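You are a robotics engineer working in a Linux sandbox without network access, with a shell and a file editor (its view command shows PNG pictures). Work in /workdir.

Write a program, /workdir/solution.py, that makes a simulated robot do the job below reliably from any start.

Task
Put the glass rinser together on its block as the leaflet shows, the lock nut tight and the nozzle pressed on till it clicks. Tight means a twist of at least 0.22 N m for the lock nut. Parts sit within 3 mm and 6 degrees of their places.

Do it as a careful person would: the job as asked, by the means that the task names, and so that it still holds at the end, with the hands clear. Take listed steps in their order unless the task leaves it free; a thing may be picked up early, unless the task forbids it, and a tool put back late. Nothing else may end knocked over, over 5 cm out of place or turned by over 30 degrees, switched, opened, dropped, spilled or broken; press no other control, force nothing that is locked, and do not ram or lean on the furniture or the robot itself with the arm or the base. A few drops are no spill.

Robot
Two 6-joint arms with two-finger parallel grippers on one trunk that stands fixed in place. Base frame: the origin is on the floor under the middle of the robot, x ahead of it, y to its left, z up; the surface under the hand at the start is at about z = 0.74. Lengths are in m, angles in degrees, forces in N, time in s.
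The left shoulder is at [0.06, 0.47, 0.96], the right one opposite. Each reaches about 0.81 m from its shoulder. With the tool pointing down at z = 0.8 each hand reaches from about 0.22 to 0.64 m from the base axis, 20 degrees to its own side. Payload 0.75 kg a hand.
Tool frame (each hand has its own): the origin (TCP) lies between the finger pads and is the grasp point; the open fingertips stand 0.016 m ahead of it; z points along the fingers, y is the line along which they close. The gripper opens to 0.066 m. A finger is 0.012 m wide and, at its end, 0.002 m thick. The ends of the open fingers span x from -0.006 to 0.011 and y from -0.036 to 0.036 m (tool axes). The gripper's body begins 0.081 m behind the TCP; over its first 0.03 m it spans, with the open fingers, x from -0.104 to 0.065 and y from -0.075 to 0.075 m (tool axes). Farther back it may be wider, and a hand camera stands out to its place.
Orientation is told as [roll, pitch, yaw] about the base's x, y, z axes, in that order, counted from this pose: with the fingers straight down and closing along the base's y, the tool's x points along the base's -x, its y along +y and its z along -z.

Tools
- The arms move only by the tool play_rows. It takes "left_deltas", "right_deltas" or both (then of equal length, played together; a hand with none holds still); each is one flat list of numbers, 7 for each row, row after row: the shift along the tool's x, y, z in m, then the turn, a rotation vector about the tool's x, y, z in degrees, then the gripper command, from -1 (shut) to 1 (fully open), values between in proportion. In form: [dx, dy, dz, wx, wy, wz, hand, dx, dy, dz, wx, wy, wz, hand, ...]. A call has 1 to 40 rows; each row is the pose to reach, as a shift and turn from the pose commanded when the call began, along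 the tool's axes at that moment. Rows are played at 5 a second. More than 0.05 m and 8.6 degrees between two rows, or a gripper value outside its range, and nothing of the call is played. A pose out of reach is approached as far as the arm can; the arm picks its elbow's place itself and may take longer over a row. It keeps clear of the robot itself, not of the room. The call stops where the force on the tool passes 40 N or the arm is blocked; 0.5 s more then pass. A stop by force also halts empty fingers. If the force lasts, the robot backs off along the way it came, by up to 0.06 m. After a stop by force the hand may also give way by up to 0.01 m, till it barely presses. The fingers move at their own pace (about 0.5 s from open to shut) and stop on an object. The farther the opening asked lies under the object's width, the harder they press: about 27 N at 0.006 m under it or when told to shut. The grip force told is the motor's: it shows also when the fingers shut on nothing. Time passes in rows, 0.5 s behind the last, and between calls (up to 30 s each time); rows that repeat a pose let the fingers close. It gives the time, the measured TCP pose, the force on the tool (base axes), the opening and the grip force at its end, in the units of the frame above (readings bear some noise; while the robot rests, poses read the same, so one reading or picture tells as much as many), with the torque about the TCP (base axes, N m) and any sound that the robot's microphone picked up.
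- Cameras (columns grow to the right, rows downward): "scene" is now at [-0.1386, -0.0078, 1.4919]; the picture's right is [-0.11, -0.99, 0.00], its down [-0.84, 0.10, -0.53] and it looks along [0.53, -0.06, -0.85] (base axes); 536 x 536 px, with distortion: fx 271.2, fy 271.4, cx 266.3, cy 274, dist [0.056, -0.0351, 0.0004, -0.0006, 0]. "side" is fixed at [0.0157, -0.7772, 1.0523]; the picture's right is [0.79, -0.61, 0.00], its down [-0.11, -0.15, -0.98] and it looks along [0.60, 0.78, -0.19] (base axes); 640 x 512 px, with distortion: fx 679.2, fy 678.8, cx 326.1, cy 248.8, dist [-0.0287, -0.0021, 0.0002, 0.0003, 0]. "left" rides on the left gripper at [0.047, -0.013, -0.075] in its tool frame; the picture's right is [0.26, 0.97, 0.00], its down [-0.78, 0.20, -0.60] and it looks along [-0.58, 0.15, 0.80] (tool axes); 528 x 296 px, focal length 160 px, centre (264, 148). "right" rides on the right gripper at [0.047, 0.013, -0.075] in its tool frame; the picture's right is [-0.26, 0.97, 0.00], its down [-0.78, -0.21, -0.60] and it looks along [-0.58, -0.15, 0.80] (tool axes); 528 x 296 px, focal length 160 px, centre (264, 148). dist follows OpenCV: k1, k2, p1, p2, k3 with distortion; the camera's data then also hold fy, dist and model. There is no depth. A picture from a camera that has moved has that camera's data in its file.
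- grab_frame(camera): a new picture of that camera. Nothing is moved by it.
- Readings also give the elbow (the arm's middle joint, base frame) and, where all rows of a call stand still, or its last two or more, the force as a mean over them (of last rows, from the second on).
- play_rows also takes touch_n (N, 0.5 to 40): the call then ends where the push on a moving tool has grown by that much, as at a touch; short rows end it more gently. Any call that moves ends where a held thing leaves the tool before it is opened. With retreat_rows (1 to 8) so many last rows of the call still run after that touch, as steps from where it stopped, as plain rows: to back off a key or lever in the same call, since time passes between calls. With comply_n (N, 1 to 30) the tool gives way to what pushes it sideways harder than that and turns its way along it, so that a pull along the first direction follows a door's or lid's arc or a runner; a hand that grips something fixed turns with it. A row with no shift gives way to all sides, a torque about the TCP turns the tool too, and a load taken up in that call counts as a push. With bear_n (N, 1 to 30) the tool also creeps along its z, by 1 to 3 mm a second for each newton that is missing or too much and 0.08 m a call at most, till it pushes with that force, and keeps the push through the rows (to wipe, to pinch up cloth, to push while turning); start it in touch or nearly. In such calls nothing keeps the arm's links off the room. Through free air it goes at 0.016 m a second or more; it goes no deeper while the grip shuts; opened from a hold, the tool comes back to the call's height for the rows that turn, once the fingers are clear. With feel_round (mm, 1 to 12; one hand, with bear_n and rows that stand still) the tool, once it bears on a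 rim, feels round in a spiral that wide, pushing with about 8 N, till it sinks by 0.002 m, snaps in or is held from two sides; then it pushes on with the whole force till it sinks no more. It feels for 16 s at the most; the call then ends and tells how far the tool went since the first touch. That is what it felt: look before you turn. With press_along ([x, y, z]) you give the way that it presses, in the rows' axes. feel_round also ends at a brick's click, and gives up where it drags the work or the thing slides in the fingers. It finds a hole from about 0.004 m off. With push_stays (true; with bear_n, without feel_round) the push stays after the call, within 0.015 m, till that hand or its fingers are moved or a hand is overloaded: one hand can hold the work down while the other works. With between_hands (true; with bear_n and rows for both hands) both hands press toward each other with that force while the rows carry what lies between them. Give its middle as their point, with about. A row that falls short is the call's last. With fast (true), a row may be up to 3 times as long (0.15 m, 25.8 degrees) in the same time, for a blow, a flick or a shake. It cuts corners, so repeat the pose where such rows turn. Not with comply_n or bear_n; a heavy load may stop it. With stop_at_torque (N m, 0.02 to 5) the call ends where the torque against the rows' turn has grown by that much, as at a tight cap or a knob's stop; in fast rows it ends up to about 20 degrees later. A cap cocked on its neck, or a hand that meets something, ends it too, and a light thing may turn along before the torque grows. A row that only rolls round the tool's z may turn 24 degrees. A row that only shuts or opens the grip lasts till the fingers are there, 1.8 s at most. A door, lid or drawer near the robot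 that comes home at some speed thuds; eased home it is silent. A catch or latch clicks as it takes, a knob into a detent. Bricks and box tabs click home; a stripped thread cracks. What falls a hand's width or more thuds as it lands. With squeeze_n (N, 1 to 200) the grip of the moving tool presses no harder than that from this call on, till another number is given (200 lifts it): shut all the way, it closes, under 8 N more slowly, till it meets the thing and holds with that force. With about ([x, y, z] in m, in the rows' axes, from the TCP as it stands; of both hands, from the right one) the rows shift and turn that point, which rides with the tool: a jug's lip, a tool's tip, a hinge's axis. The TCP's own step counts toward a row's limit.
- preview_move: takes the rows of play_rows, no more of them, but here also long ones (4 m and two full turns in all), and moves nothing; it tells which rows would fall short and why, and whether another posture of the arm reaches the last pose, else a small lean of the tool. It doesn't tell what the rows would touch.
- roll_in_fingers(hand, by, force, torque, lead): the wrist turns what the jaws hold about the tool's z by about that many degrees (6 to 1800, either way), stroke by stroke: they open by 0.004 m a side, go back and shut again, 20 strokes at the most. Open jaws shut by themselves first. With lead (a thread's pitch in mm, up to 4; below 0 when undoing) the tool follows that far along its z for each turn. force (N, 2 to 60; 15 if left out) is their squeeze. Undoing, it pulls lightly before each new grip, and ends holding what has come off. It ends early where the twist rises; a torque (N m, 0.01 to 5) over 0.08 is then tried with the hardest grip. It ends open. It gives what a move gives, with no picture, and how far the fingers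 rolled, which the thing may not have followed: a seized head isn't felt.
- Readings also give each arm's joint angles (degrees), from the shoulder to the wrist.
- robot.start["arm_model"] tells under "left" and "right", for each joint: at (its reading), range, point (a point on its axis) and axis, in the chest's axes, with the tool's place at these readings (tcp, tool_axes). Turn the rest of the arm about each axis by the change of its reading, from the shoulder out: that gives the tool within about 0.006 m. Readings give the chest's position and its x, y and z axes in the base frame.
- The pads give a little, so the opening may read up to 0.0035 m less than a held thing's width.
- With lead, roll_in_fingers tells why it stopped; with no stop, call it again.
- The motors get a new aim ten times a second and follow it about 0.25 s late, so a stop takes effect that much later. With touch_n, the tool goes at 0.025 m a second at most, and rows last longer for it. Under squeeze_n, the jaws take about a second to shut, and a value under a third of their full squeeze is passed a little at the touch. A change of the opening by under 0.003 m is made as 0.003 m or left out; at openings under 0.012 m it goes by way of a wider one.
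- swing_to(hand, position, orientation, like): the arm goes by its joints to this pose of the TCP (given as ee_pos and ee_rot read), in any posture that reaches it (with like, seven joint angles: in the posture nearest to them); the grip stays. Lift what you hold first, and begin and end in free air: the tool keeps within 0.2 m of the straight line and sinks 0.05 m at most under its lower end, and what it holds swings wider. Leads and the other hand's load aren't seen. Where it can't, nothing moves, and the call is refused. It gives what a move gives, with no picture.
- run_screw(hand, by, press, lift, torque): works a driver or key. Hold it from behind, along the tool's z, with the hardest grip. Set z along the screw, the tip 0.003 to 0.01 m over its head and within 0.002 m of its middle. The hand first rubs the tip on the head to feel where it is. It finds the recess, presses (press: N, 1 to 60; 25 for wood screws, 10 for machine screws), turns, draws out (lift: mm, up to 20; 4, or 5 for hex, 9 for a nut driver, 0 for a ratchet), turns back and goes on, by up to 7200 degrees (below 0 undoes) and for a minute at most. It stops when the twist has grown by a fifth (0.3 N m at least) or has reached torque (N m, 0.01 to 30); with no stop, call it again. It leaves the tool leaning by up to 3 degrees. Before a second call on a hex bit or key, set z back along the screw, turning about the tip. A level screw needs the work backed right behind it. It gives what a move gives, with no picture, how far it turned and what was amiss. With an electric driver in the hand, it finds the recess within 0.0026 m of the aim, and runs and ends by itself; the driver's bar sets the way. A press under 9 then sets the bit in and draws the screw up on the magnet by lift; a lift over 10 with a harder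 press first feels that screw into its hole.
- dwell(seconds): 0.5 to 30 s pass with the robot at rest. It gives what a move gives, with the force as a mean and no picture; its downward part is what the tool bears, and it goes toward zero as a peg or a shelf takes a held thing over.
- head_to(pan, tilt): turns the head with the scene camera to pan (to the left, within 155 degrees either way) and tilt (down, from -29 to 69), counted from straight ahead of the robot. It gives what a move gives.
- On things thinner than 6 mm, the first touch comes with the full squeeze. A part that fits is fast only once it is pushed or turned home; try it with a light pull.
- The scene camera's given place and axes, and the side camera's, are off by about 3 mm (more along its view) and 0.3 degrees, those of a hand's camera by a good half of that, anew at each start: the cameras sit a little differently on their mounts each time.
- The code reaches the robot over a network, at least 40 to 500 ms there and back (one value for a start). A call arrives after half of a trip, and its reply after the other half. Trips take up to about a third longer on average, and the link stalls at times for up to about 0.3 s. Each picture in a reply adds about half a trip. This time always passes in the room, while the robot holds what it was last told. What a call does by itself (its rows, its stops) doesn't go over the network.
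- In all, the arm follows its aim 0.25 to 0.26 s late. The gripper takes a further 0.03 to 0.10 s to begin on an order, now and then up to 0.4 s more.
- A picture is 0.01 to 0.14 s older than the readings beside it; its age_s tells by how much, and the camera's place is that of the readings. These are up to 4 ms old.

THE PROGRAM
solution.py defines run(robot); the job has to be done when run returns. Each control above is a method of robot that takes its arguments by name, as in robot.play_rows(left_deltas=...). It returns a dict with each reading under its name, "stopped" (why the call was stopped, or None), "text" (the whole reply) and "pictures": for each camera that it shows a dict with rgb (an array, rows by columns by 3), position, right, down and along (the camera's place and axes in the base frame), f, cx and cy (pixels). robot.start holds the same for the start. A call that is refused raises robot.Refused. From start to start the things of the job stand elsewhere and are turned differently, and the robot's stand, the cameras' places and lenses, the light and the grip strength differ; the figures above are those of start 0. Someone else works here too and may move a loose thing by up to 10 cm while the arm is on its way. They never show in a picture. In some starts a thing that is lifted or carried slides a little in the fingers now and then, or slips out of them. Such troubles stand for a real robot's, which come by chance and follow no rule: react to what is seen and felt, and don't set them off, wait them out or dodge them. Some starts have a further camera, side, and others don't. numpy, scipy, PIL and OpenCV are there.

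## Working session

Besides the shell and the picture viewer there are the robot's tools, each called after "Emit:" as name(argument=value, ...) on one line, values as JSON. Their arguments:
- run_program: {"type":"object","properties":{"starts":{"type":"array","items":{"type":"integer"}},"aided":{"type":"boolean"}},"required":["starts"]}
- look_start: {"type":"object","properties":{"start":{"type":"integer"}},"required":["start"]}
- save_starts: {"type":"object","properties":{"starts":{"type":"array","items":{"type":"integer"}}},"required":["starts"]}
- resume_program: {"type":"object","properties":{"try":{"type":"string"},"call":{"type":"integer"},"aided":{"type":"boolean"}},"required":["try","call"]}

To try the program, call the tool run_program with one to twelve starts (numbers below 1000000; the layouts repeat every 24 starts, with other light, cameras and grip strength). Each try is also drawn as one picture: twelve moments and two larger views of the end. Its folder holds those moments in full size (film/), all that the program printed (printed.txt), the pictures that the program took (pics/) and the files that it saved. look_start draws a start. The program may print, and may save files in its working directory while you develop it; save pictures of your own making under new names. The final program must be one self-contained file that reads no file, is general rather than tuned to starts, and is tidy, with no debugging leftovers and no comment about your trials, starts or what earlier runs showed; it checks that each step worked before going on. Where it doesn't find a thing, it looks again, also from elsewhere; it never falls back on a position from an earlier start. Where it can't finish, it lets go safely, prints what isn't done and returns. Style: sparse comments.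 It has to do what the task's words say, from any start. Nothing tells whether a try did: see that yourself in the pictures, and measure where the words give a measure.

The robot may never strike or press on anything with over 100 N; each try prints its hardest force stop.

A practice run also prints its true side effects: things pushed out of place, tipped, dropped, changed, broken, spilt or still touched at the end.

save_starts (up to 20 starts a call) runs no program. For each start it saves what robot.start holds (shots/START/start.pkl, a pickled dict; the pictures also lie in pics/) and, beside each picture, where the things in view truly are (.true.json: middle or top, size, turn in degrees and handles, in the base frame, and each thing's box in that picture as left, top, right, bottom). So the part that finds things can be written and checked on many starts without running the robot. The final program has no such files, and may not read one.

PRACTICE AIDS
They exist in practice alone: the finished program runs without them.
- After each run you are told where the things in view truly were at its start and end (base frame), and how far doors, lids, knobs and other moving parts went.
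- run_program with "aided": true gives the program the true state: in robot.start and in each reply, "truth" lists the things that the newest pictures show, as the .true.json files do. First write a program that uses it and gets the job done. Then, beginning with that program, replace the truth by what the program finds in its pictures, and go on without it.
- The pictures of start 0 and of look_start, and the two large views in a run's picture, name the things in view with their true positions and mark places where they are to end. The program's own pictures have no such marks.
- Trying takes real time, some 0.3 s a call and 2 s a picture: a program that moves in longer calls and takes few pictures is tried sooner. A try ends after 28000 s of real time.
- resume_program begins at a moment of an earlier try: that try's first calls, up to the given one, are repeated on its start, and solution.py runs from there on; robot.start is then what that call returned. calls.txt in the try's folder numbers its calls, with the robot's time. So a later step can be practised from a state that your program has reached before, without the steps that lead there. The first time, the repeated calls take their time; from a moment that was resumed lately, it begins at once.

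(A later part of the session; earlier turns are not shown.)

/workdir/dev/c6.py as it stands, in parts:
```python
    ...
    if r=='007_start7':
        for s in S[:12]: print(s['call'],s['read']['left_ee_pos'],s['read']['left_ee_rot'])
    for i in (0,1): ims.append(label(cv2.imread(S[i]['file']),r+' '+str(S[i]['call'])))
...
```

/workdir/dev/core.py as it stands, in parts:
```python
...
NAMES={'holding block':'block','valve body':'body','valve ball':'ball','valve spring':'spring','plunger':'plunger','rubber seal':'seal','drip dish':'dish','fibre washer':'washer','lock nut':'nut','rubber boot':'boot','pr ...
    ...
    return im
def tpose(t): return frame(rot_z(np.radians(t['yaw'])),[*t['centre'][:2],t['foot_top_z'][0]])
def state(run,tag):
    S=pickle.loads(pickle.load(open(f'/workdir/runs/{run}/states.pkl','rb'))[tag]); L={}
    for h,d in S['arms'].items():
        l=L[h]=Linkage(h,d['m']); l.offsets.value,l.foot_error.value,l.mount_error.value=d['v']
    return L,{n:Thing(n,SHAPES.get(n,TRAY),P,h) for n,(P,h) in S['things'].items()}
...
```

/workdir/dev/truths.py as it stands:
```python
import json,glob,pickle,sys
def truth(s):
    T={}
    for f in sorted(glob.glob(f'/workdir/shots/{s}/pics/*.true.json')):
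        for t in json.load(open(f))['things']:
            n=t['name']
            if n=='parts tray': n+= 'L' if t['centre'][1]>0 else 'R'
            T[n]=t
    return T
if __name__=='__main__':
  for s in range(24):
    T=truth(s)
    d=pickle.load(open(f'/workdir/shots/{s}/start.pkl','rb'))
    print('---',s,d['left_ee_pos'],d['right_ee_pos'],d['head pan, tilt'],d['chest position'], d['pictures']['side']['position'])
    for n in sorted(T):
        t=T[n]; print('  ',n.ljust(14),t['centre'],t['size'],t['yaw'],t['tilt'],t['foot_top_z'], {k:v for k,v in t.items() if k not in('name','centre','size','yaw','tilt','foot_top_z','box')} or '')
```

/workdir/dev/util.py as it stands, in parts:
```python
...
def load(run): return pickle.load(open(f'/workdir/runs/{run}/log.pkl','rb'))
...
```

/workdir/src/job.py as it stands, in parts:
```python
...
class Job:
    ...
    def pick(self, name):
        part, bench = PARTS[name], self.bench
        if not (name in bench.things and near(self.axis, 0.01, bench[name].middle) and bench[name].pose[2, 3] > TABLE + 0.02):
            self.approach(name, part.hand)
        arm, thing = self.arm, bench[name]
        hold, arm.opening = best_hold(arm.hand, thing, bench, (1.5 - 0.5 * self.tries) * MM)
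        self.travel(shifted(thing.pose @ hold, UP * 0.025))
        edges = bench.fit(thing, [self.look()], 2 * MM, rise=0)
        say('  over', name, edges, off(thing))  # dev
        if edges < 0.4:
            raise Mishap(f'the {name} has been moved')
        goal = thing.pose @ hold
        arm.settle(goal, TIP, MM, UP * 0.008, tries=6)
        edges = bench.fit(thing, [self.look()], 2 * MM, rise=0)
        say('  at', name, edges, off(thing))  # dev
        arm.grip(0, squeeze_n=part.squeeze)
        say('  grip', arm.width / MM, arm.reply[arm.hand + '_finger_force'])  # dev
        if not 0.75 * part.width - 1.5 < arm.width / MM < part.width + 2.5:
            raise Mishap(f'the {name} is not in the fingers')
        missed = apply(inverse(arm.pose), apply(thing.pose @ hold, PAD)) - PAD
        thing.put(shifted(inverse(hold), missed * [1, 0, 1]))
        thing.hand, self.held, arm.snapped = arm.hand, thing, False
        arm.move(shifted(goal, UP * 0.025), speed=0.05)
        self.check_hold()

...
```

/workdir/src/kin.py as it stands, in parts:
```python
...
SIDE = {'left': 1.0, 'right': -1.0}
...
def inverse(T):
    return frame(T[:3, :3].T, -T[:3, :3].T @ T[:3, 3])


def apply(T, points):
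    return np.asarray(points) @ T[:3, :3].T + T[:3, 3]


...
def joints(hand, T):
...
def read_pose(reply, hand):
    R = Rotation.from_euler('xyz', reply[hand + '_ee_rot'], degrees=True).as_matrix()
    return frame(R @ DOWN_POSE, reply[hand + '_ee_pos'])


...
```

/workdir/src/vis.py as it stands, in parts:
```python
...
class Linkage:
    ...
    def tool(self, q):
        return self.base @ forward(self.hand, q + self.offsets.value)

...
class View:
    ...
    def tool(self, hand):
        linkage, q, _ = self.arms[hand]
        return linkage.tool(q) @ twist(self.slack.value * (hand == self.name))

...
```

View /workdir/dev/m.png

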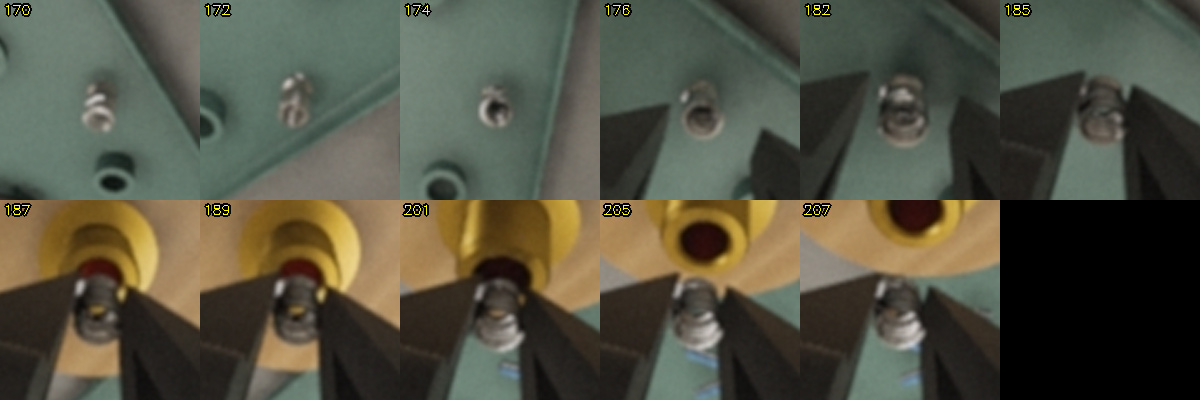

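```bash
cd /workdir/src; cat vis.py search.py
```

```text
# ---------------------------------------------------------------- pictures
MM = 0.001
DEG = np.pi / 180
TABLE = 0.74
# Convex pieces of a finger: x, y beyond half the opening, z in the tool frame.
FINGER = [np.array(piece) * MM for piece in (
    [(-5.9, 0.2, 16.6), (7.7, 0.2, 16.6), (-5.9, 2.3, 16.6), (7.7, 2.3, 16.6), (17.3, 22.5, -30), (17.3, 4.7, -30),
     (-25, 6.4, -47), (-26, 6.8, -53), (20, 7, -55)],
    [(19, 7, -33), (19, 26, -31), (21, 36, -36), (21, 42, -50), (21, 42, -70), (21, 7, -70), (-26, 7, -53),
     (-26, 42, -50), (-45, 7, -75), (-45, 42, -75)])]
FINGER_EDGES = np.array([[(9.12, 5.14, 10), (17.24, 22.48, -30)], [(-3.84, 0.68, 11), (-24.68, 6.4, -47)],
                         [(-4, 0.19, 16.6), (6, 0.19, 16.6)]]) * MM


def both_fingers(points, width):
    points = points + [0, width / 2, 0]
    return [points, points * [1, -1, 1]]


def camera_pose(picture):
    axes = np.array([picture[k] for k in ('right', 'down', 'along')]).T
    return frame(Rotation.from_matrix(axes).as_matrix(), picture['position'])


def twist(v):
    return frame(rot(v[3:]), v[:3])


def screws(T):
    """Screws (shift at the origin, turn) of the six motions along and about a frame's axes."""
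    axes = T[:3, :3].T
    return np.block([[axes, np.zeros((3, 3))], [np.cross(T[:3, 3], axes), axes]])


def sample(image, uv, how=cv2.INTER_LINEAR):
    flat = np.asarray(uv, np.float32).reshape(-1, 2)
    padded = np.vstack([flat, np.zeros((1024 - len(flat) % 1024, 2), np.float32)])
    values = cv2.remap(image, padded.reshape(-1, 1024, 2), None, how)
    return values.reshape((-1,) + image.shape[2:])[:len(flat)].reshape(np.shape(uv)[:-1] + image.shape[2:])


class Unknown:
    """Numbers to be fitted, with the spread that is expected of them."""

    def __init__(self, spread):
        self.spread = np.maximum(np.array(spread, float), 1e-8)
        self.value = np.zeros(len(spread))


class Shape:
    """A turned solid, given in mm as levels of height, inner and outer radius, and further straight edges."""

    def __init__(self, levels=(), lines=(), sphere=None, faint=()):
        self.levels = np.array(levels, float).reshape(-1, 3) * MM
        self.lines = np.array(lines, float).reshape(-1, 2, 3) * MM
        self.sphere = None if sphere is None else np.array(sphere) * MM
        self.faint = faint
        self.skin = self.cloud(3 * MM)
        self.radius, self.height = np.linalg.norm(self.skin[:, :2], axis=1).max(), self.skin[:, 2].max()

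    def curves(self, eye):
        """Circles (centre, two radii as vectors) and straight lines that show as edges from this eye."""
        circles, lines = [], list(self.lines)
        for i, (z, *radii) in enumerate(self.levels):
            circles += [np.array([(0, 0, z), (r, 0, 0), (0, r, 0)]) for j, r in enumerate(radii)
                        if r > 0 and (i, j) not in self.faint]
        far, way = np.hypot(*eye[:2]) + 1e-9, np.arctan2(eye[1], eye[0])
        for i, ((z0, _, r0), (z1, _, r1)) in enumerate(zip(self.levels, self.levels[1:])):
            if z1 - z0 > 5 * MM and not {(i, 1), (i + 1, 1)} <= set(self.faint):
                cosine = (r0 + (r1 - r0) * (eye[2] - z0) / (z1 - z0)) / far
                for sign in (-1, 1):
                    out = rot_z(way + sign * np.arccos(np.clip(cosine, -1, 1)))[:, 0]
                    lines.append(np.array([r0 * out + z0 * UP, r1 * out + z1 * UP]))
        if self.sphere is not None:
            centre, r = self.sphere[0] * UP, self.sphere[1]
            sight, sine = unit(eye - centre), r / np.linalg.norm(eye - centre)
            across = unit(np.cross(sight, [1e-4, 0, 1])) * r * np.sqrt(max(1 - sine ** 2, 0.01))
            circles.append(np.array([centre + sight * r * sine, across, np.cross(sight, across)]))
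        return circles, lines

    def edges(self, eye, pitch):
        circles, lines = self.curves(eye)
        points, tangents = [], []
        for centre, a, b in circles:
            t = np.linspace(0, 2 * np.pi, int(np.clip(6.28 * np.linalg.norm(a) / pitch, 12, 100)), False)[:, None]
            points.append(centre + np.cos(t) * a + np.sin(t) * b)
            tangents.append(unit(np.cos(t) * b - np.sin(t) * a))
        for a, b in lines:
            count = int(np.clip(np.linalg.norm(np.cross(b - a, unit(eye - a))) / pitch, 1, 30))
            points.append(a + (np.arange(count)[:, None] + 0.5) / count * (b - a))
            tangents.append(np.tile(unit(b - a), (count, 1)))
        return np.vstack(points), np.vstack(tangents), np.repeat(np.arange(len(points)), [len(p) for p in points])

    def cloud(self, pitch, inward=0.0):
        """Points all over its outside, or that deep in its wall."""
        points = [np.linspace(a, b, int(np.linalg.norm(b - a) / pitch) + 2) for a, b in self.lines]
        for low, high in zip(self.levels, self.levels[1:]):
            count = int((high[0] - low[0]) / pitch) + 2
            for z, inner, outer in np.linspace(low, high, count):
                r = max(outer - inward, (inner + outer) / 2)
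                t = np.linspace(0, 2 * np.pi, int(2 * np.pi * r / pitch) + 3, False)
                points.append(np.c_[r * np.cos(t), r * np.sin(t), np.full(len(t), z)])
        return np.vstack(points)

    def hides(self, points, eye, grow):
        """Which points have the solid, grown by that much, between them and the eye."""
        hidden, ray = np.zeros(len(points), bool), eye - points
        rise = np.where(abs(ray[:, 2]) < 1e-9, 1e-9, ray[:, 2])
        nearest = -(points[:, :2] * ray[:, :2]).sum(1) / ((ray[:, :2] ** 2).sum(1) + 1e-12)
        for low, high in zip(self.levels, self.levels[1:]):
            if high[0] > low[0]:
                ends = np.array([[low[0] - grow], [high[0] + grow]])
                t0, t1 = np.clip(np.sort((ends - points[:, 2]) / rise, 0), 0, 1)
                at = points + np.array([t0, np.clip(nearest, t0, t1), t1])[..., None] * ray
                r, share = np.hypot(at[..., 0], at[..., 1]), np.clip((at[..., 2] - low[0]) / (high[0] - low[0]), 0, 1)
                inner, outer = (low[k] + share * (high[k] - low[k]) for k in (1, 2))
                hidden |= (t1 > t0) & (r < outer + grow).any(0) & (r > inner - grow).any(0)
        return hidden


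class Thing:
    """A shape with a pose, counted from the base or from the tool of the hand that holds it."""

    def __init__(self, name, shape, pose=None, hand=None):
        self.name, self.shape, self.hand = name, shape, hand
        self.put(np.eye(4) if pose is None else pose)

    def put(self, pose, spread=np.zeros(6), about=None):
        """Expect it at this pose, give or take the spread along and about the axes of a frame."""
        self.about = frame(p=pose[:3, 3]) if about is None else about
        self.rest, self.motion = inverse(self.about) @ pose, Unknown(spread)

    @property
    def pose(self):
        return self.about @ twist(self.motion.value) @ self.rest

    @property
    def middle(self):
        return apply(self.pose, UP * self.shape.height / 2)

    def carrier(self, view):
        return view.tool(self.hand) if self.hand else np.eye(4)

    def placed(self, view):
        return self.carrier(view) @ self.pose

    def freedoms(self, view):
        return [(self.motion, screws(self.carrier(view) @ self.about))]


class Linkage:
    """How an arm and its camera truly lie, against what the motors read."""

    def __init__(self, hand, mount):
        self.hand, self.told_mount, self.foot = hand, mount, frame(p=shoulder(hand))
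        self.offsets = Unknown(np.array([1.5, 0.3, 0.4, 3.5, 2, 3.5]) * DEG)
        self.foot_error = Unknown([5 * MM, 5 * MM, 2 * MM, 0.3 * DEG, 0.3 * DEG, 0])
        self.mount_error = Unknown([1.2 * MM, 1.2 * MM, 2 * MM, 0.12 * DEG, 0.12 * DEG, 0.12 * DEG])

    @property
    def mount(self):
        return self.told_mount @ twist(self.mount_error.value)

    @property
    def base(self):
        return self.foot @ twist(self.foot_error.value) @ inverse(self.foot)

    def tool(self, q):
        return self.base @ forward(self.hand, q + self.offsets.value)

    def readings(self, tool):
        return joints(self.hand, inverse(self.base) @ tool) - self.offsets.value

    def freedoms(self, q):
        _, points, axes = chain(self.hand, q + self.offsets.value)
        return [(self.foot_error, screws(self.foot)),
                (self.offsets, np.hstack([np.cross(apply(self.base, points), axes), axes]))]


class View:
    """A picture with the state of both arms: for each hand its linkage, joint readings and opening."""

    def __init__(self, camera, picture, arms, slack=(0.2 * MM, 0.08 * DEG)):
        self.name, self.arms = camera, arms
        self.focal = np.array([picture['f'], picture.get('fy', picture['f'])])
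        self.centre = np.array([picture['cx'], picture['cy']]) - 0.5
        self.lens = np.array(picture.get('dist', np.zeros(5)), float)
        self.told = camera_pose(picture)
        self.slack = Unknown(np.repeat(slack, 3))
        self.rgb = np.asarray(picture['rgb'], np.float32)
        smooth = cv2.GaussianBlur(self.rgb, (0, 0), 0.6)
        self.slopes = [cv2.Scharr(smooth, -1, *d) / 32 for d in ((1, 0), (0, 1))]
        self.grain = max(0.35, float(np.median(np.linalg.norm(self.slopes[0][::2, ::2], axis=2))))
        self.clear = self.uncovered()

    def tool(self, hand):
        linkage, q, _ = self.arms[hand]
        return linkage.tool(q) @ twist(self.slack.value * (hand == self.name))

    @property
    def camera(self):
        if self.name in self.arms:
            return self.tool(self.name) @ self.arms[self.name][0].mount
        return self.told @ twist(self.slack.value)

    def freedoms(self, thing):
        """The unknowns that move the thing against the camera, with their screws."""
        if self.name in self.arms:
            linkage, q, _ = self.arms[self.name]
            mine = [(linkage.mount_error, screws(self.camera))]
            if thing.hand != self.name:
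                mine += linkage.freedoms(q) + [(self.slack, screws(self.tool(self.name)))]
        else:
            mine = [(self.slack, screws(self.camera))]
        return thing.freedoms(self) + [(unknown, -motion) for unknown, motion in mine]

    def pixels(self, seen):
        """Picture points of points in the camera's frame."""
        uv = np.clip(seen[..., :2] / np.maximum(seen[..., 2:], 1e-3), -30, 30)
        if self.lens.any():
            k1, k2, p1, p2, _ = self.lens
            r2 = np.minimum((uv ** 2).sum(-1, keepdims=True), 2.5)
            uv = uv * (1 + k1 * r2 + k2 * r2 ** 2 + 2 * p1 * uv[..., 1:] + 2 * p2 * uv[..., :1]) + r2 * [p2, p1]
        return uv * self.focal + self.centre

    def project(self, points):
        return self.pixels(apply(inverse(self.camera), points))

    def on_plane(self, uv, z):
        uv = (np.asarray(uv, float) - self.centre) / self.focal
        if self.lens.any():
            uv = cv2.undistortPoints(uv.reshape(-1, 1, 2), np.eye(3), self.lens).reshape(uv.shape)
        C = self.camera
        rays = uv @ C[:3, :2].T + C[:3, 2]
        return C[:3, 3] + rays * (z - C[2, 3]) / np.minimum(rays[..., 2:], -1e-3)

    def hull(self, mask, points, value):
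        corners = cv2.convexHull((self.project(points) * 8).round().astype(np.int32))
        cv2.fillConvexPoly(mask, corners, value, shift=3)

    def uncovered(self):
        mask = np.zeros(self.rgb.shape[:2], np.uint8)
        mask[1:-1, 1:-1] = 1
        for hand, (_, _, width) in self.arms.items():
            for piece in FINGER:
                for points in both_fingers(piece, width):
                    points = apply(self.tool(hand), points)
                    if hand == self.name or apply(inverse(self.camera), points)[:, 2].min() > 0.01:
                        self.hull(mask, points, 0)
        return cv2.erode(mask, np.ones((5, 5), np.uint8))


class Sighting:
    """The edges of a thing that a view should show, and where the picture has them."""

    def __init__(self, view, thing, others=(), pitch=2.5):
        self.view, self.thing = view, thing
        C, P = view.camera, thing.placed(view)
        eye = apply(inverse(P), C[:3, 3])
        points, tangents, curve = thing.shape.edges(eye, pitch * np.linalg.norm(eye) / view.focal[0])
        world = apply(P, points)
        uv = view.project(world)
        facing = ~thing.shape.hides(points, eye, -0.15 * MM)
        if thing.name == 'fingers':
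            shown = ((uv > 3) & (uv < np.array(view.clear.shape[::-1]) - 4)).all(1)
        else:
            shown = facing & (sample(view.clear, uv, cv2.INTER_NEAREST) > 0)
        for other in others:
            if other is not thing and len(other.shape.levels) and shown.any():
                back = inverse(other.placed(view))
                shown &= ~other.shape.hides(apply(back, world), apply(back, C[:3, 3]), -0.1 * MM)
        self.share = shown.sum() / max(facing.sum(), 1)
        self.points, self.curve, self.uv = points[shown], curve[shown], uv[shown]
        along = unit(view.project(apply(P, self.points + 1e-4 * tangents[shown])) - self.uv)
        self.normal = along[:, ::-1] * [1, -1]

    def slopes(self, uv, how=cv2.INTER_LINEAR):
        """The colour's change across the edges at these points (edge, try, 2), in units of the grain."""
        return sum(sample(self.view.slopes[k], uv, how) * self.normal[:, None, k:k + 1] for k in (0, 1)) / self.view.grain

    def match(self, reach):
        steps = np.arange(-np.ceil(reach) - 0.5, np.ceil(reach) + 0.6, 0.5)
        uv = self.uv[:, None] + steps[:, None] * self.normal[:, None]
        strength = np.linalg.norm(self.slopes(uv, cv2.INTER_CUBIC), axis=2)
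        before, at, after = strength[:, :-2], strength[:, 1:-1], strength[:, 2:]
        merit = ((at >= before) & (at > after) & (at > 4)) * np.sqrt(at) * np.exp(-(steps[1:-1] / reach) ** 2)
        best = np.arange(len(at)), merit.argmax(1)
        before, at, after = before[best], at[best], after[best]
        self.miss = steps[1:-1][best[1]] + 0.25 * (before - after) / np.minimum(before - 2 * at + after, -1e-6)
        self.weight = (merit[best] > 0) * at ** 2 / (at ** 2 + 12 ** 2)
        self.miss[self.weight == 0] = 0
        self.found = self.uv + self.miss[:, None] * self.normal

    def linear(self):
        """How far each edge lies beyond where it was found, and how a screw changes that."""
        C, world = self.view.camera, apply(self.thing.placed(self.view), self.points)
        seen = apply(inverse(C), world)
        across = self.normal * self.view.focal / seen[:, 2:]
        slope = np.c_[across, -(across * seen[:, :2]).sum(1) / seen[:, 2]] @ C[:3, :3].T
        return ((self.view.pixels(seen) - self.found) * self.normal).sum(1), np.c_[slope, np.cross(world, slope)]

    def agreement(self):
        """The share of the expected edges that the picture bears out."""
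        self.match(1.5)
        return float(np.mean((self.weight > 0) & (abs(self.miss) < 0.8))) if len(self.uv) > 5 else 0.0


def adjust(pairs, unknowns, reaches, others=()):
    """Fit the unknowns so that the things' edges fall on those of the views. Gives their covariance."""
    ends = np.cumsum([len(u.value) for u in unknowns])
    slots = {u: np.arange(end - len(u.value), end) for u, end in zip(unknowns, ends)}
    spread = np.concatenate([u.spread for u in unknowns])
    for reach in reaches:
        sightings = [Sighting(view, thing, others) for view, thing in pairs]
        sightings = [s for s in sightings if len(s.uv) > 3]
        for s in sightings:
            s.match(reach)
        for _ in range(3):
            normal, pull = np.eye(len(spread)), np.concatenate([u.value for u in unknowns]) / spread
            for s in sightings:
                moving = [(slots[u], motion) for u, motion in s.view.freedoms(s.thing) if u in slots]
                if moving:
                    at = np.concatenate([slot for slot, _ in moving])
                    miss, slope = s.linear()
                    J = slope @ np.vstack([motion for _, motion in moving]).T * spread[at]
                    weight = s.weight / (1 + (miss / (0.4 * reach)) ** 2) ** 2 / (0.3 * reach) ** 2
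                    normal[np.ix_(at, at)] += J.T @ (J * weight[:, None])
                    pull[at] += J.T @ (weight * miss)
            step = np.linalg.solve(normal, pull) * spread
            for u, at in slots.items():
                u.value = u.value - step[at]
    return np.linalg.inv(normal) * np.outer(spread, spread)


def fingers_of(view):
    lines = np.concatenate(both_fingers(FINGER_EDGES, view.arms[view.name][2])) / MM
    return Thing('fingers', Shape(lines=lines), hand=view.name)


def sweep(thing, views, moves, others=()):
    """How strong the edges would be if the thing were moved by each of these small steps (in its own freedoms)."""
    total, count = np.zeros(len(moves)), 10
    for view in views:
        s = Sighting(view, thing, others, pitch=3.5)
        if len(s.uv) > 3:
            motion = moves @ thing.freedoms(view)[0][1]
            world = apply(thing.placed(view), s.points)[:, None]
            uv = view.project(world + motion[:, :3] + np.cross(motion[:, 3:], world))
            strength = np.linalg.norm(s.slopes(uv), axis=2) * sample(view.clear, uv, cv2.INTER_NEAREST)
            total, count = total + (strength / (strength + 12)).sum(0), count + len(uv)
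    return total / count


def grid(*spans):
    """All combinations of steps; each span is (half width, step), or 0 for none."""
    axes = [np.arange(-round(s[0] / s[1]), round(s[0] / s[1]) + 1) * s[1] if s else [0.0] for s in spans]
    return np.stack(np.meshgrid(*axes, indexing='ij'), -1).reshape(-1, len(spans))

# ---------------------------------------------------------------- finding things
# Red and blue against green, as logarithms, and how far each may be off.
HUES = {'teal': (-0.2, -0.02, 0.1, 0.08), 'wood': (0.15, -0.27, 0.07, 0.11), 'brass': (0.15, -0.68, 0.16, 0.36),
        'orange': (0.39, -0.35, 0.14, 0.14), 'red': (0.62, -0.11, 0.28, 0.11), 'blue': (-0.25, 0.18, 0.14, 0.11),
        'black': (0, 0, 0.1, 0.1), 'white': (0, -0.03, 0.08, 0.1), 'steel': (-0.02, -0.01, 0.11, 0.1)}
# In the order of search: what is found first is left out of account afterwards.
COLOURS = {'block': 'wood', 'dish': 'white', 'star': 'blue', 'body': 'brass', 'nut': 'brass', 'washer': 'orange',
           'ball': 'red', 'seal': 'black', 'boot': 'black', 'plunger': 'white', 'nozzle': 'steel', 'spring': 'steel'}
LYING = {'body': 80, 'spring': 90, 'plunger': 90, 'boot': 90, 'nozzle': 90}
HEXAGONS = ('block', 'body')
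PERCH = {'seal': 9 * MM, 'washer': 9 * MM, 'star': 12 * MM, 'ball': 8 * MM}
CELL, CELLS = 3 * MM, (167, 441)
BENCH = grid(*[(n // 2 * CELL, CELL) for n in CELLS], 0) + [0.5, 0, TABLE]


def upright(T):
    return T[2, 2] > 0.8


def heading(T):
    return np.arctan2(T[1, 0], T[0, 0])


def near(p, radius, points=BENCH):
    return np.linalg.norm(points[..., :2] - p[:2], axis=-1) < radius


def agreement(thing, views, others):
    sightings = [Sighting(view, thing, others) for view in views]
    return sum(s.agreement() * s.share for s in sightings) / (sum(s.share for s in sightings) + 0.1)


class Bench:
    """What is known of the things on the table."""

    def __init__(self):
        self.things, self.whites, self.stack = {}, {}, ['block']

    def __getitem__(self, name):
        return self.things[name]

    def __iter__(self):
        return iter(list(self.things.values()))

    @property
    def trays(self):
        return [thing for thing in self if thing.shape is TRAY]

    def floor(self, points, without):
        """The height of what a loose part would stand on at these places."""
        z = np.full(len(points), TABLE)
        for tray in self.trays:
            z[(abs(apply(inverse(tray.pose), points)) < [0.1326, 0.1226, 1]).all(1)] += 4 * MM
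        for name, top in (('block', 40 * MM), ('dish', 4 * MM)):
            if name in self.things and without not in (name, 'block') and not self[name].hand:
                foot = self[name].pose[:3, 3]
                z[np.linalg.norm((points - foot)[:, :2], axis=1) < 0.06] = foot[2] + top
        return z

    def ceiling(self, start, end):
        """A height that clears all that stands near this way."""
        way = np.linspace(start[:2], end[:2], 12)
        return max([apply(thing.pose, thing.shape.skin)[:, 2].max() for thing in self if thing.name in SHAPES and
                    not thing.hand and np.linalg.norm(way - thing.middle[:2], axis=1).min() < 0.15] + [TABLE + 0.06])

    def obstacles(self, without):
        points = [apply(thing.pose, thing.shape.skin) for thing in self if thing is not without and not thing.hand]
        points += [apply(tray.pose, TRAY.skin * [0.977, 0.975, 1]) for tray in self.trays]
        return np.vstack(points + [apply(self['left tray'].pose, FITTINGS), apply(self['leaflet'].pose, CARD_FACE)])

    def hue(self, view, colour):
        if view.name not in self.whites:
            uv = view.project(BENCH[BENCH[:, 0] < 0.39][::7])
            white = np.median(sample(view.rgb, uv[sample(view.clear, uv, cv2.INTER_NEAREST) > 0]), 0)
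            self.whites[view.name] = white / white.mean()
        r, g, b = np.log(view.rgb / self.whites[view.name] + 12).transpose(2, 0, 1)
        red, blue, red_spread, blue_spread = HUES[colour]
        return np.maximum(1 - 0.5 * ((r - g - red) / red_spread) ** 2 - 0.5 * ((b - g - blue) / blue_spread) ** 2, 0)

    def likeness(self, view, colour):
        """For each pixel, how much it looks like a part of this colour."""
        like = self.hue(view, colour)
        if colour in ('black', 'white', 'steel'):
            light = np.log(view.rgb.mean(2) + 12)
            light = (light - np.median(light[view.clear > 0])) * view.clear
            if colour == 'black':
                return like * np.clip(-5 * light - 1.3, 0, 1)
            if colour == 'steel':
                return like * np.clip(np.sqrt(abs(cv2.cornerMinEigenVal(light, 7))) * 12 - 0.2, 0, 1)
            light -= cv2.medianBlur(np.clip(light * 100 + 128, 0, 255).astype(np.uint8), 51) / np.float32(100) - 1.28
            contrast = np.clip(10 * np.maximum(light, -0.3 * light) - 0.3, 0, 1)
            on_tray = np.zeros_like(view.clear)
            for tray in self.trays:
                view.hull(on_tray, apply(tray.pose, TRAY.skin * 0.97), 1)
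            like *= np.maximum(contrast, on_tray)
        return like

    def evidence(self, name, views, explained):
        """A function that tells for sets of points (set, point, 3) how much they have the part's colour."""
        colour, maps = COLOURS[name], []
        for view in views:
            free = np.ones_like(view.clear)
            for thing in explained:
                if thing.shape is not TRAY and (COLOURS.get(thing.name, colour) == colour or colour in ('white', 'steel')):
                    view.hull(free, apply(thing.placed(view), thing.shape.skin), 0)
            free = cv2.erode(free, np.ones((5, 5), np.uint8)) * view.clear
            maps.append(np.dstack([self.likeness(view, colour) * free, free]).astype(np.float32))

        def weigh(points):
            total = np.zeros((len(points), 2))
            for view, both in zip(views, maps):
                far = np.linalg.norm(points[:, 0] - view.camera[:3, 3], axis=1)
                near = far < (0.45 if view.name in SIDE else 1.5)
                total[near] += sample(both, view.project(points[near])).mean(1)
            return total[:, 0] / (total[:, 1] + 0.5)
        return weigh

    def guesses(self, name, weigh, where):
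        """The likeliest poses by colour, for each way that the part can rest."""
        shape = SHAPES[name]
        inside = shape.cloud(max(shape.radius, shape.height / 2) / 2.5, 3 * MM)
        rests = [np.eye(4)] + ([frame(p=UP * PERCH[name])] if name in PERCH else [])
        if name in LYING:
            lying = frame(rot_y(LYING[name] * DEG)) @ frame(p=-UP * shape.height / 2)
            rests.append(shifted(lying, -UP * apply(lying, shape.skin)[:, 2].min()))
        floor = np.c_[BENCH[:, :2], self.floor(BENCH, name)]
        for rest in rests:
            rough, tilt = np.zeros(CELLS), not upright(rest)
            rough.flat[where] = weigh(floor[where, None] + apply(rest, UP * shape.height / 2))
            places = floor[np.argsort(-cv2.blur(rough, [2 * int(shape.radius / CELL) + 1] * 2), None)[:600]]
            yaws = range(0, 360, 15) if tilt else range(0, 72, 6) if name == 'star' else [0]
            rests = [frame(rot_z(yaw * DEG)) @ rest for yaw in yaws]
            merit = np.array([weigh(places[:, None] + apply(T, inside)) for T in rests])
            for _ in range(3):
                k, i = np.unravel_index(merit.argmax(), merit.shape)
                if merit[k, i] > 0.12:
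                    yield shifted(rests[k], places[i])
                    if tilt:
                        yield shifted(rests[k - 12], places[i])
                merit[:, np.linalg.norm((places - places[i])[:, :2], axis=1) < max(shape.radius, 0.012)] = 0

    def fit(self, thing, views, span=4 * MM, rise=0.3 * MM, tilt=0.0):
        """Bring a thing from about its place onto its edges. Gives how well they agree."""
        spread = [3 * MM, 3 * MM, rise, tilt, tilt, 5 * DEG * (thing.name in ('star', 'leaflet') or not upright(thing.pose))]
        thing.put(thing.pose, spread, frame(p=thing.middle))
        moves = grid((span, span / 7), (span, span / 7), 0, 0, 0, 0 if upright(thing.pose) else (12 * DEG, 4 * DEG))
        thing.motion.value = moves[sweep(thing, views, moves, self).argmax()]
        thing.put(thing.pose, spread, frame(p=thing.middle))
        adjust([(view, thing) for view in views], [thing.motion], (2, 1.5, 1.2), self)
        return agreement(thing, views, self)

    def turn(self, thing, views):
        """Find which way a hexagon is turned, by its straight edges alone."""
        levels = thing.shape.levels / MM
        corners = Shape(levels, thing.shape.lines / MM, faint=list(product(range(len(levels)), (0, 1))))
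        tries = [Thing(thing.name, corners, thing.pose @ frame(rot_z(a * DEG))) for a in range(-30, 30)]
        others = [other for other in self if other is not thing]
        merit = np.array([sweep(t, views, np.zeros((1, 6)), others)[0] for t in tries])
        thing.put(tries[np.argmax(sum(np.roll(merit, k) for k in range(-2, 3)))].pose)

    def find(self, name, views, where, least):
        """Look for a part in these cells of the bench; keep it if that share of its edges shows."""
        self.things.pop(name, None)
        later = list(COLOURS)[list(COLOURS).index(name):]
        weigh = self.evidence(name, views, [t for t in self if t.name not in later or t.name in self.stack])
        inside, best = SHAPES[name].cloud(4 * MM, 3 * MM), (0.04, None)
        self.tried = []  # dev
        for pose in self.guesses(name, weigh, where):
            thing = Thing(name, SHAPES[name], pose)
            edges = self.fit(thing, views, max(4 * MM, thing.shape.radius / 5))
            if name in HEXAGONS:
                self.turn(thing, views)
                edges = self.fit(thing, views)
            merit = edges ** 2 * weigh(apply(thing.pose, inside)[None])[0] * (1 if upright(pose) else 0.85)
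            self.tried.append((edges, merit / max(edges, 1e-6) ** 2, thing))  # dev
            if edges > least and merit > best[0]:
                best = merit, thing
        if best[1]:
            self.things[name] = best[1]
        return best[1]

    def lay_out(self, view):
        """Trays, leaflet and block, from the head's picture."""
        self.things = {}
        cells = BENCH.reshape(*CELLS, 3) + UP * 6 * MM
        teal = (cv2.blur(sample(self.hue(view, 'teal'), view.project(cells)), (3, 3)) > 0.4).astype(np.uint8)
        _, labels, stats, _ = cv2.connectedComponentsWithStats(cv2.morphologyEx(teal, cv2.MORPH_OPEN, np.ones((3, 3))))
        for label in 1 + np.flatnonzero(stats[1:, cv2.CC_STAT_AREA] > 2500):
            centre, _, angle = cv2.minAreaRect(cells[labels == label][:, :2].astype(np.float32))
            name = 'left tray' if centre[1] > 0 else 'right tray'
            self.things[name] = Thing(name, TRAY, frame(rot_z(wrap(angle, 90) * DEG), [*centre, TABLE]))
        leaflet = Thing('leaflet', LEAFLET, frame(p=[0.72, 0, TABLE]))
        moves = grid((0.06, 5 * MM), (0.3, 5 * MM), 0, 0, 0, (10 * DEG, 2 * DEG))
        leaflet.motion.value = moves[sweep(leaflet, [view], moves).argmax()]
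        self.fit(leaflet, [view])
        self.things['leaflet'] = leaflet
        self.find('block', [view], BENCH[:, 0] < 0.72, 0.3)
        return len(self.things) == 4

    def calibrate(self, views):
        """Fit the arms' linkages to their pictures of the trays and the block. Gives how well each arm's agree."""
        marks, mine = self.trays + [self['block']], {hand: [v for v in views if v.name == hand] for hand in SIDE}
        unknowns = []
        for mark in marks:
            mark.put(mark.pose, [8 * MM, 8 * MM, 0, 0, 0, DEG * (mark.shape is TRAY)])
        for hand in SIDE:
            linkage = mine[hand][0].arms[hand][0]
            adjust([(v, fingers_of(v)) for v in mine[hand]], [linkage.mount_error], (14, 10, 7, 5, 3, 2, 1.2))
            for view in mine[hand]:
                view.clear = view.uncovered()
            unknowns += [linkage.offsets, linkage.foot_error]
        adjust([(v, mark) for v in views for mark in marks], unknowns + [mark.motion for mark in marks],
               (24, 24, 16, 16, 12, 8, 6, 4, 3, 2), marks)
        self.turn(self['block'], views)
        self['block'].put(self['block'].pose, [8 * MM, 8 * MM, 0, 0, 0, 5 * DEG])
        adjust([(v, mark) for v in views for mark in marks], unknowns + [mark.motion for mark in marks], (2, 1.5, 1.2), marks)
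        return [np.mean([agreement(mark, mine[hand], marks) for mark in marks]) for hand in SIDE]
```

```bash
cd /workdir/dev; cat > slides.py <<'E'
from core import *
for d in sorted(sum((glob.glob(f'/workdir/runs/{a}_*') for a in sys.argv[1:]),[])):
    run=os.path.basename(d)
    try: st=pickle.load(open(d+'/states.pkl','rb')); L,_=state(run,list(st)[-1])
    except Exception as e: continue
    prev={}; out=[]
    for i,(n,k,r,note) in enumerate(load(run)):
        if 'left_ee_pos' not in r or 'truth' not in r: continue
        for h in SIDE:
            T=L[h].tool(joints(h,read_pose(r,h))); cur=None
            name=(note.get('tag') or '').rstrip('+').replace('_held','')
            t=[t for t in r['truth'] if NAMES.get(t['name'])==name]
            if t and r[h+'_finger_force']>3:
                cur=(name,apply(inverse(T),t[0]['centre'])*1e3,t[0]['tilt'],t[0]['foot_top_z'][0],np.degrees(np.arccos(-T[2,2])))
                p=prev.get(h)
                if p and p[0]==name and np.linalg.norm(cur[1]-p[1])>2.2 and np.linalg.norm(p[1])<80: out.append('%s@%d %s t%d>%d(%d>%d) z%d'%(name,i,(cur[1]-p[1]).round().astype(int),p[2],cur[2],p[4],cur[4],cur[3]*1e3))
            prev[h]=cur
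    if out: print(run,' | '.join(out[:7]))
E
python3 slides.py 022 023 024 025 028 | cut -c1-330
```

```text
025_start60 body@76 [2 1 1] t1>1(0>0) z807 | ball@110 [2 1 0] t0>1(0>0) z825 | spring@139 [2 1 1] t1>1(0>1) z825 | plunger@173 [2 2 1] t0>1(0>0) z828 | dish@239 [2 0 4] t0>4(0>0) z758 | nut@314 [2 2 1] t1>0(15>15) z870
025_start69 ball@137 [-2  2  1] t36>35(8>8) z826 | spring@166 [2 4 0] t0>90(35>54) z831 | plunger@288 [-2  2  1] t0>1(0>0) z827 | dish@356 [1 0 3] t0>4(0>0) z758 | nut@443 [-3  1  1] t0>1(0>1) z867
028_start72 body@72 [0 0 7] t1>0(0>0) z804 | ball@169 [1 0 2] t18>18(0>0) z822 | dish@304 [0 0 4] t0>4(0>0) z757 | dish@306 [-1 -2  1] t4>0(0>4) z864 | dish@311 [ 0 -1  3] t1>1(4>5) z814 | washer@344 [0 1 3] t1>1(16>16) z874 | washer@353 [1 1 3] t0>3(17>17) z814
028_start73 body@78 [1 2 0] t1>1(0>0) z809 | ball@112 [1 6 0] t13>13(0>0) z826 | spring@140 [0 7 1] t0>1(0>0) z827 | plunger@174 [1 4 2] t1>1(0>0) z827 | dish@239 [-2  0  3] t0>4(0>0) z759 | dish@241 [ 2 -2  1] t4>1(0>3) z864 | washer@277 [-3 -3  4] t0>4(0>0) z864
028_start74 body@71 [-1 -1  1] t0>1(0>0) z811 | plunger@179 [-1 -2  2] t1>1(16>15) z828 | dish@248 [ 0 -1  3] t0>4(0>0) z757 | washer@286 [-2  1  1] t0>1(0>1) z872 | nut@339 [-3  0  1] t0>2(0>2) z864 | boot@439 [-2 -2  0] t0>3(7>5) z865
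028_start75 body@72 [ 1  2 -1] t0>1(8>9) z812 | spring@137 [ 2  2 -1] t1>4(8>3) z828 | plunger@170 [2 3 0] t1>1(0>1) z828 | seal@207 [-1  3  1] t1>1(0>1) z868 | dish@241 [0 0 3] t0>3(0>0) z758 | dish@243 [-1  3  1] t3>5(0>1) z861 | dish@253 [ 1  0 -2] t5>3(1>1) z812
028_start76 spring@219 [-2  0  1] t19>11(18>11) z806
028_start77 body@88 [2 1 1] t0>1(0>0) z809 | spring@166 [1 3 1] t1>4(24>20) z826 | plunger@203 [2 2 1] t0>0(0>0) z827 | seal@234 [1 2 0] t1>1(0>0) z869 | dish@270 [0 0 4] t0>4(0>0) z760 | boot@436 [2 1 1] t0>3(0>2) z864
028_start78 body@68 [-3  1  0] t0>1(0>0) z808 | ball@98 [-3  0  1] t0>0(3>4) z830 | spring@160 [3 2 1] t89>86(35>45) z763
028_start79 spring@147 [ 2  0 -3] t2>22(54>47) z832 | dish@261 [ 0 -2 25] t0>0(0>0) z744 | dish@281 [-1 -1  4] t0>4(0>0) z761 | star@515 [-2  0  3] t0>4(0>1) z861 | nozzle@637 [-3  1  0] t0>1(0>1) z864
028_start80 dish@228 [-1  0  5] t0>4(0>0) z756 | nut@305 [-2 -2  0] t0>3(7>5) z866 | boot@413 [-2 -1  1] t0>3(0>2) z866 | nozzle@502 [-2 -1  1] t0>0(0>0) z865
028_start81 body@68 [2 2 1] t0>1(0>0) z811 | ball@99 [3 3 1] t2>3(0>0) z830 | spring@130 [1 3 0] t1>4(7>3) z828 | plunger@166 [1 2 0] t0>1(7>7) z828 | seal@200 [1 4 1] t0>1(0>0) z870 | dish@236 [-1 -1  4] t0>4(0>0) z757 | dish@238 [ 0 -2  6] t4>2(0>3) z858
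028_start82 ball@126 [-1 -1  2] t3>3(7>9) z824 | dish@265 [0 0 4] t0>4(0>0) z759 | dish@267 [-2  1  1] t4>1(0>2) z866 | nut@337 [-2  0  0] t0>0(0>0) z767
028_start83 body@72 [2 1 3] t1>1(19>21) z810
```

```bash
cd /workdir; grep -H '^  over' runs/02[2-8]*/dev.txt | awk '$4<0.53' | cut -c6-125; cd dev; python3 - <<'E'
from util import *
m={}
for d in glob.glob('/workdir/runs/02[2-8]*'):
    try: L=load(os.path.basename(d))
    except: continue
    for n,k,r,note in L[::3]:
        for t in r.get('truth',[]): m[t['name']]=max(m.get(t['name'],0),t.get('tilt',0))
print(m)
E
cd ..; for s in 74 81 72; do echo == $s; sed -n '/STATE star_held /,$p' runs/028_start$s/dev.txt | grep -v 'stack [bdwn][a-z]* \|stack seal\|settle' | cut -c1-135 | sed -n '7,34p'; done
```

```text
025_start69/dev.txt:  over spring 0.4306 at [415 224 753] err [-0.   4.4 -3.1] tilt 90/0
025_start69/dev.txt:  over spring 0.3519 at [497 103 753] err [ 3.5 -6.9 -3. ] tilt 90/180
028_start72/dev.txt:  over dish 0.5 at [ 599 -310  754] err [-0.9 -2.5  1. ] tilt 0/0
028_start72/dev.txt:  over nozzle 0.3896 at [ 469 -325  756] err [-1.3 -2.1 -0.6] tilt 0/0
028_start73/dev.txt:  over spring 0.4635 at [558 424 749] err [-4.1  2.4  0. ] tilt 0/0
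028_start73/dev.txt:  over dish 0.5255 at [ 594 -199  754] err [-4.   2.4  0.6] tilt 0/0
028_start73/dev.txt:  over nozzle 0.4011 at [ 465 -225  756] err [-3.4  2.  -0.4] tilt 0/0
028_start74/dev.txt:  over nut 0.02525 at [524 493 746] err [-55.8 -23.1   0.3] tilt 0/0
028_start75/dev.txt:  over nozzle 0.508 at [ 472 -242  756] err [ 3.   3.2 -0.3] tilt 0/0
028_start76/dev.txt:  over spring 0.4924 at [498 405 753] err [ 2.7 -1.7 -0. ] tilt 0/0
028_start76/dev.txt:  over spring 0.01684 at [360 -14 786] err [ 220.1 -306.8  -40. ] tilt 90/90
028_start77/dev.txt:  over nozzle 0.4935 at [ 462 -223  756] err [-1.3 -0.8 -0.2] tilt 0/0
028_start78/dev.txt:  over spring 0.01855 at [589 280 750] err [59.1 15.5  3. ] tilt 0/90
028_start78/dev.txt:  over spring 0.3409 at [589 280 750] err [ 3.7  0.2 -0. ] tilt 90/90
028_start79/dev.txt:  over spring 0.4389 at [458 299 746] err [0.8 2.6 0.3] tilt 90/90
028_start79/dev.txt:  over dish 0.5236 at [ 600 -312  754] err [2.4 0.1 1.1] tilt 0/0
028_start81/dev.txt:  over nozzle 0.508 at [ 463 -235  756] err [-3.3  1.3 -0.1] tilt 0/0
{'holding block': 0, 'valve body': 6, 'valve ball': 130, 'valve spring': 180, 'plunger': 52, 'rubber seal': 23, 'drip dish': 6, 'fibre washer': 5, 'rubber boot': 180, 'press star': 44, 'lock nut': 3, 'spray nozzle': 48, 'parts tray': 0, 'glass rinser leaflet': 0}
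== 74
  in hand [ 0.  -0.   0.   0.   0.1  0. ] 0.707 at [342   5 848] err [ 3.1  5.8 -0.5] tilt 0/0
  down 14 short 3.509 [-0.3  0.5  3.5] [5.0, 8.6, 0.0]
  SEATED? star [71.1 64.  61.1 55.5 52.6 45.9 42.3] high 1.296 at [342   6 840] err [3.  4.8 0.6] tilt 3/1
  stack plunger 0.5099 at [342   9 827] err [ 1.1 -2.5  0. ] tilt 2/1
  stack star 0.7348 at [342   6 840] err [ 3.3  5.1 -0.7] tilt 3/1
STATE nozzle 496 t 1066
  found nozzle at [ 470 -191  756] err [-0.3 -1.6 -0.2] tilt 0/0 61,39 46,21L 43,22L
  hold cost 0.1228 clear, slant, lean, q5, opening, pad 27.88 0 0 4.095 29 [-0.  0.  9.]
  over nozzle 0.7219 at [ 470 -191  756] err [-0.5 -1.3 -0.2] tilt 0/0
  at nozzle 0.592 at [ 470 -191  756] err [ 0.4 -1.1 -0.2] tilt 0/0
  grip 15.8 25
  in hand [ 0.7 -0.1 -0.2 -0.5  0.3  0. ] 0.7234 at [ 473 -190  783] err [ 0.1 -1.4  0.3] tilt 0/0
STATE nozzle_held 509 t 1099
  in hand [-0.   0.1 -0.7 -0.1  1.5 -0. ] 0.766 at [340  10 879] err [ 0.8 -1.6  0.8] tilt 1/1
  in hand [ 0.1  0.2 -0.2 -0.2  0.4 -0. ] 0.7234 at [341  10 875] err [ 0.5 -1.8  1.5] tilt 0/2
  base shift 0 [0.9 0.3]
  in hand [ 0.   0.  -0.5 -0.5  0.6  0. ] 0.766 at [342  10 864] err [ 0.8 -1.2  1.3] tilt 1/3
  down 4 short 3.798 [0.3 1.7 3.3] [2.1, 2.4, 4.4]
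MISHAP the nozzle catches on the plunger
STATE nozzle_held+ 518 t 1111
  in hand [ 0.1  0.   0.   0.  -0.2 -0. ] 0.7234 at [341   7 874] err [ 0.3 -1.3  2. ] tilt 0/3
  in hand [ 0.  -0.  -0.3 -0.2  0.3  0. ] 0.8085 at [342  10 875] err [ 0.5 -1.9  2.1] tilt 0/3
  base shift 0 [1.7 1.4]
  in hand [ 0.9 -0.  -1.2 -0.2  2.5  0. ] 0.678 at [343  11 865] err [-0.2 -1.9  2.4] tilt 2/3
  down 4 short 5.922 [0.6 2.7 4.8] [2.5, 3.5, 9.0]
MISHAP the nozzle catches on the plunger
STATE nozzle_held++ 531 t 1128
  in hand [-0.1 -0.1  0.2  0.1 -0.4 -0. ] 0.5932 at [342   9 873] err [ 0.2 -2.2  2. ] tilt 0/2
== 81
  in hand [-0.   0.   0.2 -0.3  0.1 -0.1] 0.6152 at [345   8 845] err [3.8 2.3 0.3] tilt 0/4
  down 14 short 1.261 [-0.3  1.3  1.5] [1.6, 1.6, 0.6]
  SEATED? star [59.5 45.5 47.1 48.  45.5 32.2 32.4] high -0.1211 at [345   5 840] err [ 3.8  3.5 -0.8] tilt 2/3
  stack plunger 0.663 at [348   8 827] err [-3.  1.  0.] tilt 3/3
  stack star 0.6555 at [345   5 840] err [ 4.2  3.5 -0.7] tilt 3/3
STATE nozzle 453 t 899.2
  found nozzle at [ 463 -235  756] err [-2.1  0.9 -0.1] tilt 0/0 71,41 49,20L 37,27L
  hold cost 0.01409 clear, slant, lean, q5, opening, pad 28.19 0 0 0.4696 29 [-0.  0.  9.]
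  over nozzle 0.508 at [ 463 -235  756] err [-3.3  1.3 -0.1] tilt 0/0
  at nozzle 0.5077 at [ 463 -235  756] err [-2.1  0.6 -0.1] tilt 0/0
  grip 15.7 24.4
  in hand [-0.2  0.  -0.  -0.5 -0.3 -0. ] 0.7725 at [ 463 -233  782] err [-2.8  0.7 -0.1] tilt 1/1
STATE nozzle_held 466 t 928.7
  in hand [-0.1  0.1 -0.4 -0.3  1.4 -0. ] 0.6996 at [347   8 879] err [-2.8  1.1  0.2] tilt 1/0
  in hand [ 0.1 -0.  -0.4 -0.6  0.5  0. ] 0.6531 at [347   6 875] err [-2.6  1.6  1.1] tilt 1/1
  base shift 0 [0.  0.3]
  in hand [ 0.1 -0.2 -0.7 -0.6  0.9  0. ] 0.7692 at [349   7 864] err [-2.7  1.1  1.9] tilt 1/2
  down 4 short 4.378 [0.6 0.6 3.8] [-0.8, 0.2, 4.1]
MISHAP the nozzle catches on the plunger
STATE nozzle_held+ 476 t 941.9
  in hand [ 0.2  0.1  0.  -0.7  0.   0. ] 0.7787 at [348   6 876] err [-2.9  1.3  1.6] tilt 1/2
  in hand [ 0.1  0.  -0.1 -0.2  0.   0. ] 0.8197 at [349   6 875] err [-2.8  1.4  1.1] tilt 1/3
  base shift 0 [1.4 0.3]
  in hand [ 0.1 -0.1 -0.3 -0.8  0.3  0. ] 0.7787 at [349   7 863] err [-3.   0.6  2.1] tilt 0/3
  down 4 short 3.643 [0.3 0.  3.4] [-1.5, -3.3, 3.8]
MISHAP the nozzle catches on the plunger
STATE nozzle_held++ 485 t 950.9
  in hand [ 0.   0.1 -0.2 -0.3  0.4  0. ] 0.7787 at [348   5 873] err [-3.3  0.7  2.4] tilt 1/3
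== 72
  in hand [ 0.3 -0.  -0.7  0.6  0.3  0.1] 0.6563 at [348   4 845] err [-3.8  4.2  1.3] tilt 1/0
  down 14 short 2.37 [0.1 1.7 1.6] [-0.2, 0.1, 1.4]
  SEATED? star [75.5 67.9 63.6 44.6 41.8 32.9 25.3] high 0.6395 at [349   2 839] err [-3.7  4.6  1.1] tilt 2/3
  stack plunger 0.6187 at [346   5 827] err [-0.5 -3.8  0. ] tilt 3/3
  stack star 0.7504 at [349   2 839] err [-3.6  4.7  0.5] tilt 3/3
STATE nozzle 568 t 1154
  found nozzle at [ 469 -325  756] err [-2.  -0.6 -0.6] tilt 0/0 42,38 46,20L 33,24L
  hold cost 0.01408 clear, slant, lean, q5, opening, pad 30.66 0 0 -0.4692 29 [0. 0. 9.]
  over nozzle 0.3896 at [ 469 -325  756] err [-1.3 -2.1 -0.6] tilt 0/0
MISHAP the nozzle has been moved
  SEATED? nozzle [47.3 29.6 31.7 40.3] high -0.7943 at [ 469 -325  756] err [-125.6  323.5   98.6] tilt 2/0
  stack star 0.743 at [349   2 839] err [-3.8  4.5  0.5] tilt 4/3
STATE stand_the_nozzle_upright 582 t 1191
  lean [-2.9 -0.3] <nut [345, 5, 813] [807, 819] t0 y-123.0> <boot [346, 5, 827] [819, 835] t0 y-22.0> <plunger [346, 5, 827] [799, 854
  stack star 0.6464 at [349   1 839] err [-4.7  4.5  0.6] tilt 2/3
  lean [-3.  -1.8] <nut [345, 5, 813] [807, 819] t0 y-123.0> <boot [346, 4, 827] [819, 835] t0 y-23.0> <plunger [345, 4, 827] [799, 854
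  stack star 0.2696 at [345  -1 839] err [-1.   5.7  0.8] tilt 5/3
  lean [-3.7 -2.8] <nut [345, 5, 813] [807, 819] t0 y-123.0> <boot [346, 4, 827] [819, 835] t0 y-24.0> <plunger [345, 4, 827] [799, 854
STATE put_the_block_back 640 t 1320
  corner [343.9 -54.1 740. ] <block [352, -49, 760] [740, 780] t0 y-95.0> <nut [352, -49, 813] [807, 819] t0 y-122.0>
   ! 646 right hand out of reach, approached as far as the arm can: row 31 (row 31: the arm would meet the robot's body; short by 0.013
  home [500.3 -54.1 739.9] <block [474, -41, 760] [740, 780] t0 y-101.0> <nut [473, -41, 813] [807, 819] t0 y-128.0>
wall 1461 sim 1373.2
```

```bash
cd /workdir; grep -H '^  lean' runs/026*/dev.txt runs/028_start{73,79,81}/dev.txt | sed 's/\[[0-9]*, [0-9]*\] t/t/g; s/ y-\?[0-9.]*//g; s/dev.txt//' | cut -c6-200; cd dev; python3 - <<'E'
from util import *
for d in sorted(glob.glob('/workdir/shots/*'),key=lambda d:int(os.path.basename(d))):
    T={}
    for f in glob.glob(d+'/**/*.true.json',recursive=True):
        j=json.load(open(f)); j=j if isinstance(j,list) else j.get('things',j.get('truth'))
        for t in j: T[t['name']]=t
    print(os.path.basename(d),[(n.split()[-1],t['tilt']) for n,t in T.items() if t.get('tilt',0)>15 and 'ball' not in n],end='; ')
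E
```

```text
026_start60/:  lean [ 1.1 -1.3]
026_start60/:  lean [ 2.2 -1. ]
026_start60/:  lean [ 1.2 -1. ]
026_start60/:  lean [ 0.5 -1.1]
028_start73/:  lean [-1.5  0.5] <nut [347, 7, 813] t0> <boot [347, 7, 826] t3> <plunger [347, 8, 827] t1> <star [347, 5, 840] t1> <nozzle [346, 8, 856] t1>
028_start79/:  lean [0.4 0.8] <nut [343, 1, 813] t0> <boot [343, 1, 824] t2> <plunger [342, 2, 827] t3> <star [343, -1, 840] t3> <nozzle [340, 2, 856] t3>
028_start81/:  lean [-0.2 -3.1] <nut [347, 9, 813] t0> <boot [347, 9, 824] t0> <plunger [348, 8, 827] t2> <star [345, 6, 840] t2> <nozzle [348, 7, 856] t2>
028_start81/:  lean [ 1.8 -1.9] <nut [347, 9, 813] t0> <boot [348, 8, 824] t0> <plunger [348, 8, 827] t3> <star [346, 6, 840] t3> <nozzle [349, 7, 856] t2>
028_start81/:  lean [-0.  -3.4] <nut [347, 9, 813] t0> <boot [348, 8, 824] t0> <plunger [348, 8, 827] t3> <star [346, 6, 840] t3> <nozzle [349, 7, 856] t2>
0 []; 1 []; 2 []; 3 []; 4 []; 5 []; 6 []; 7 [('spring', 90)]; 8 []; 9 []; 10 []; 11 []; 12 []; 13 []; 14 [('plunger', 90)]; 15 []; 16 []; 17 []; 18 []; 19 []; 20 []; 21 []; 22 []; 23 []; 
```

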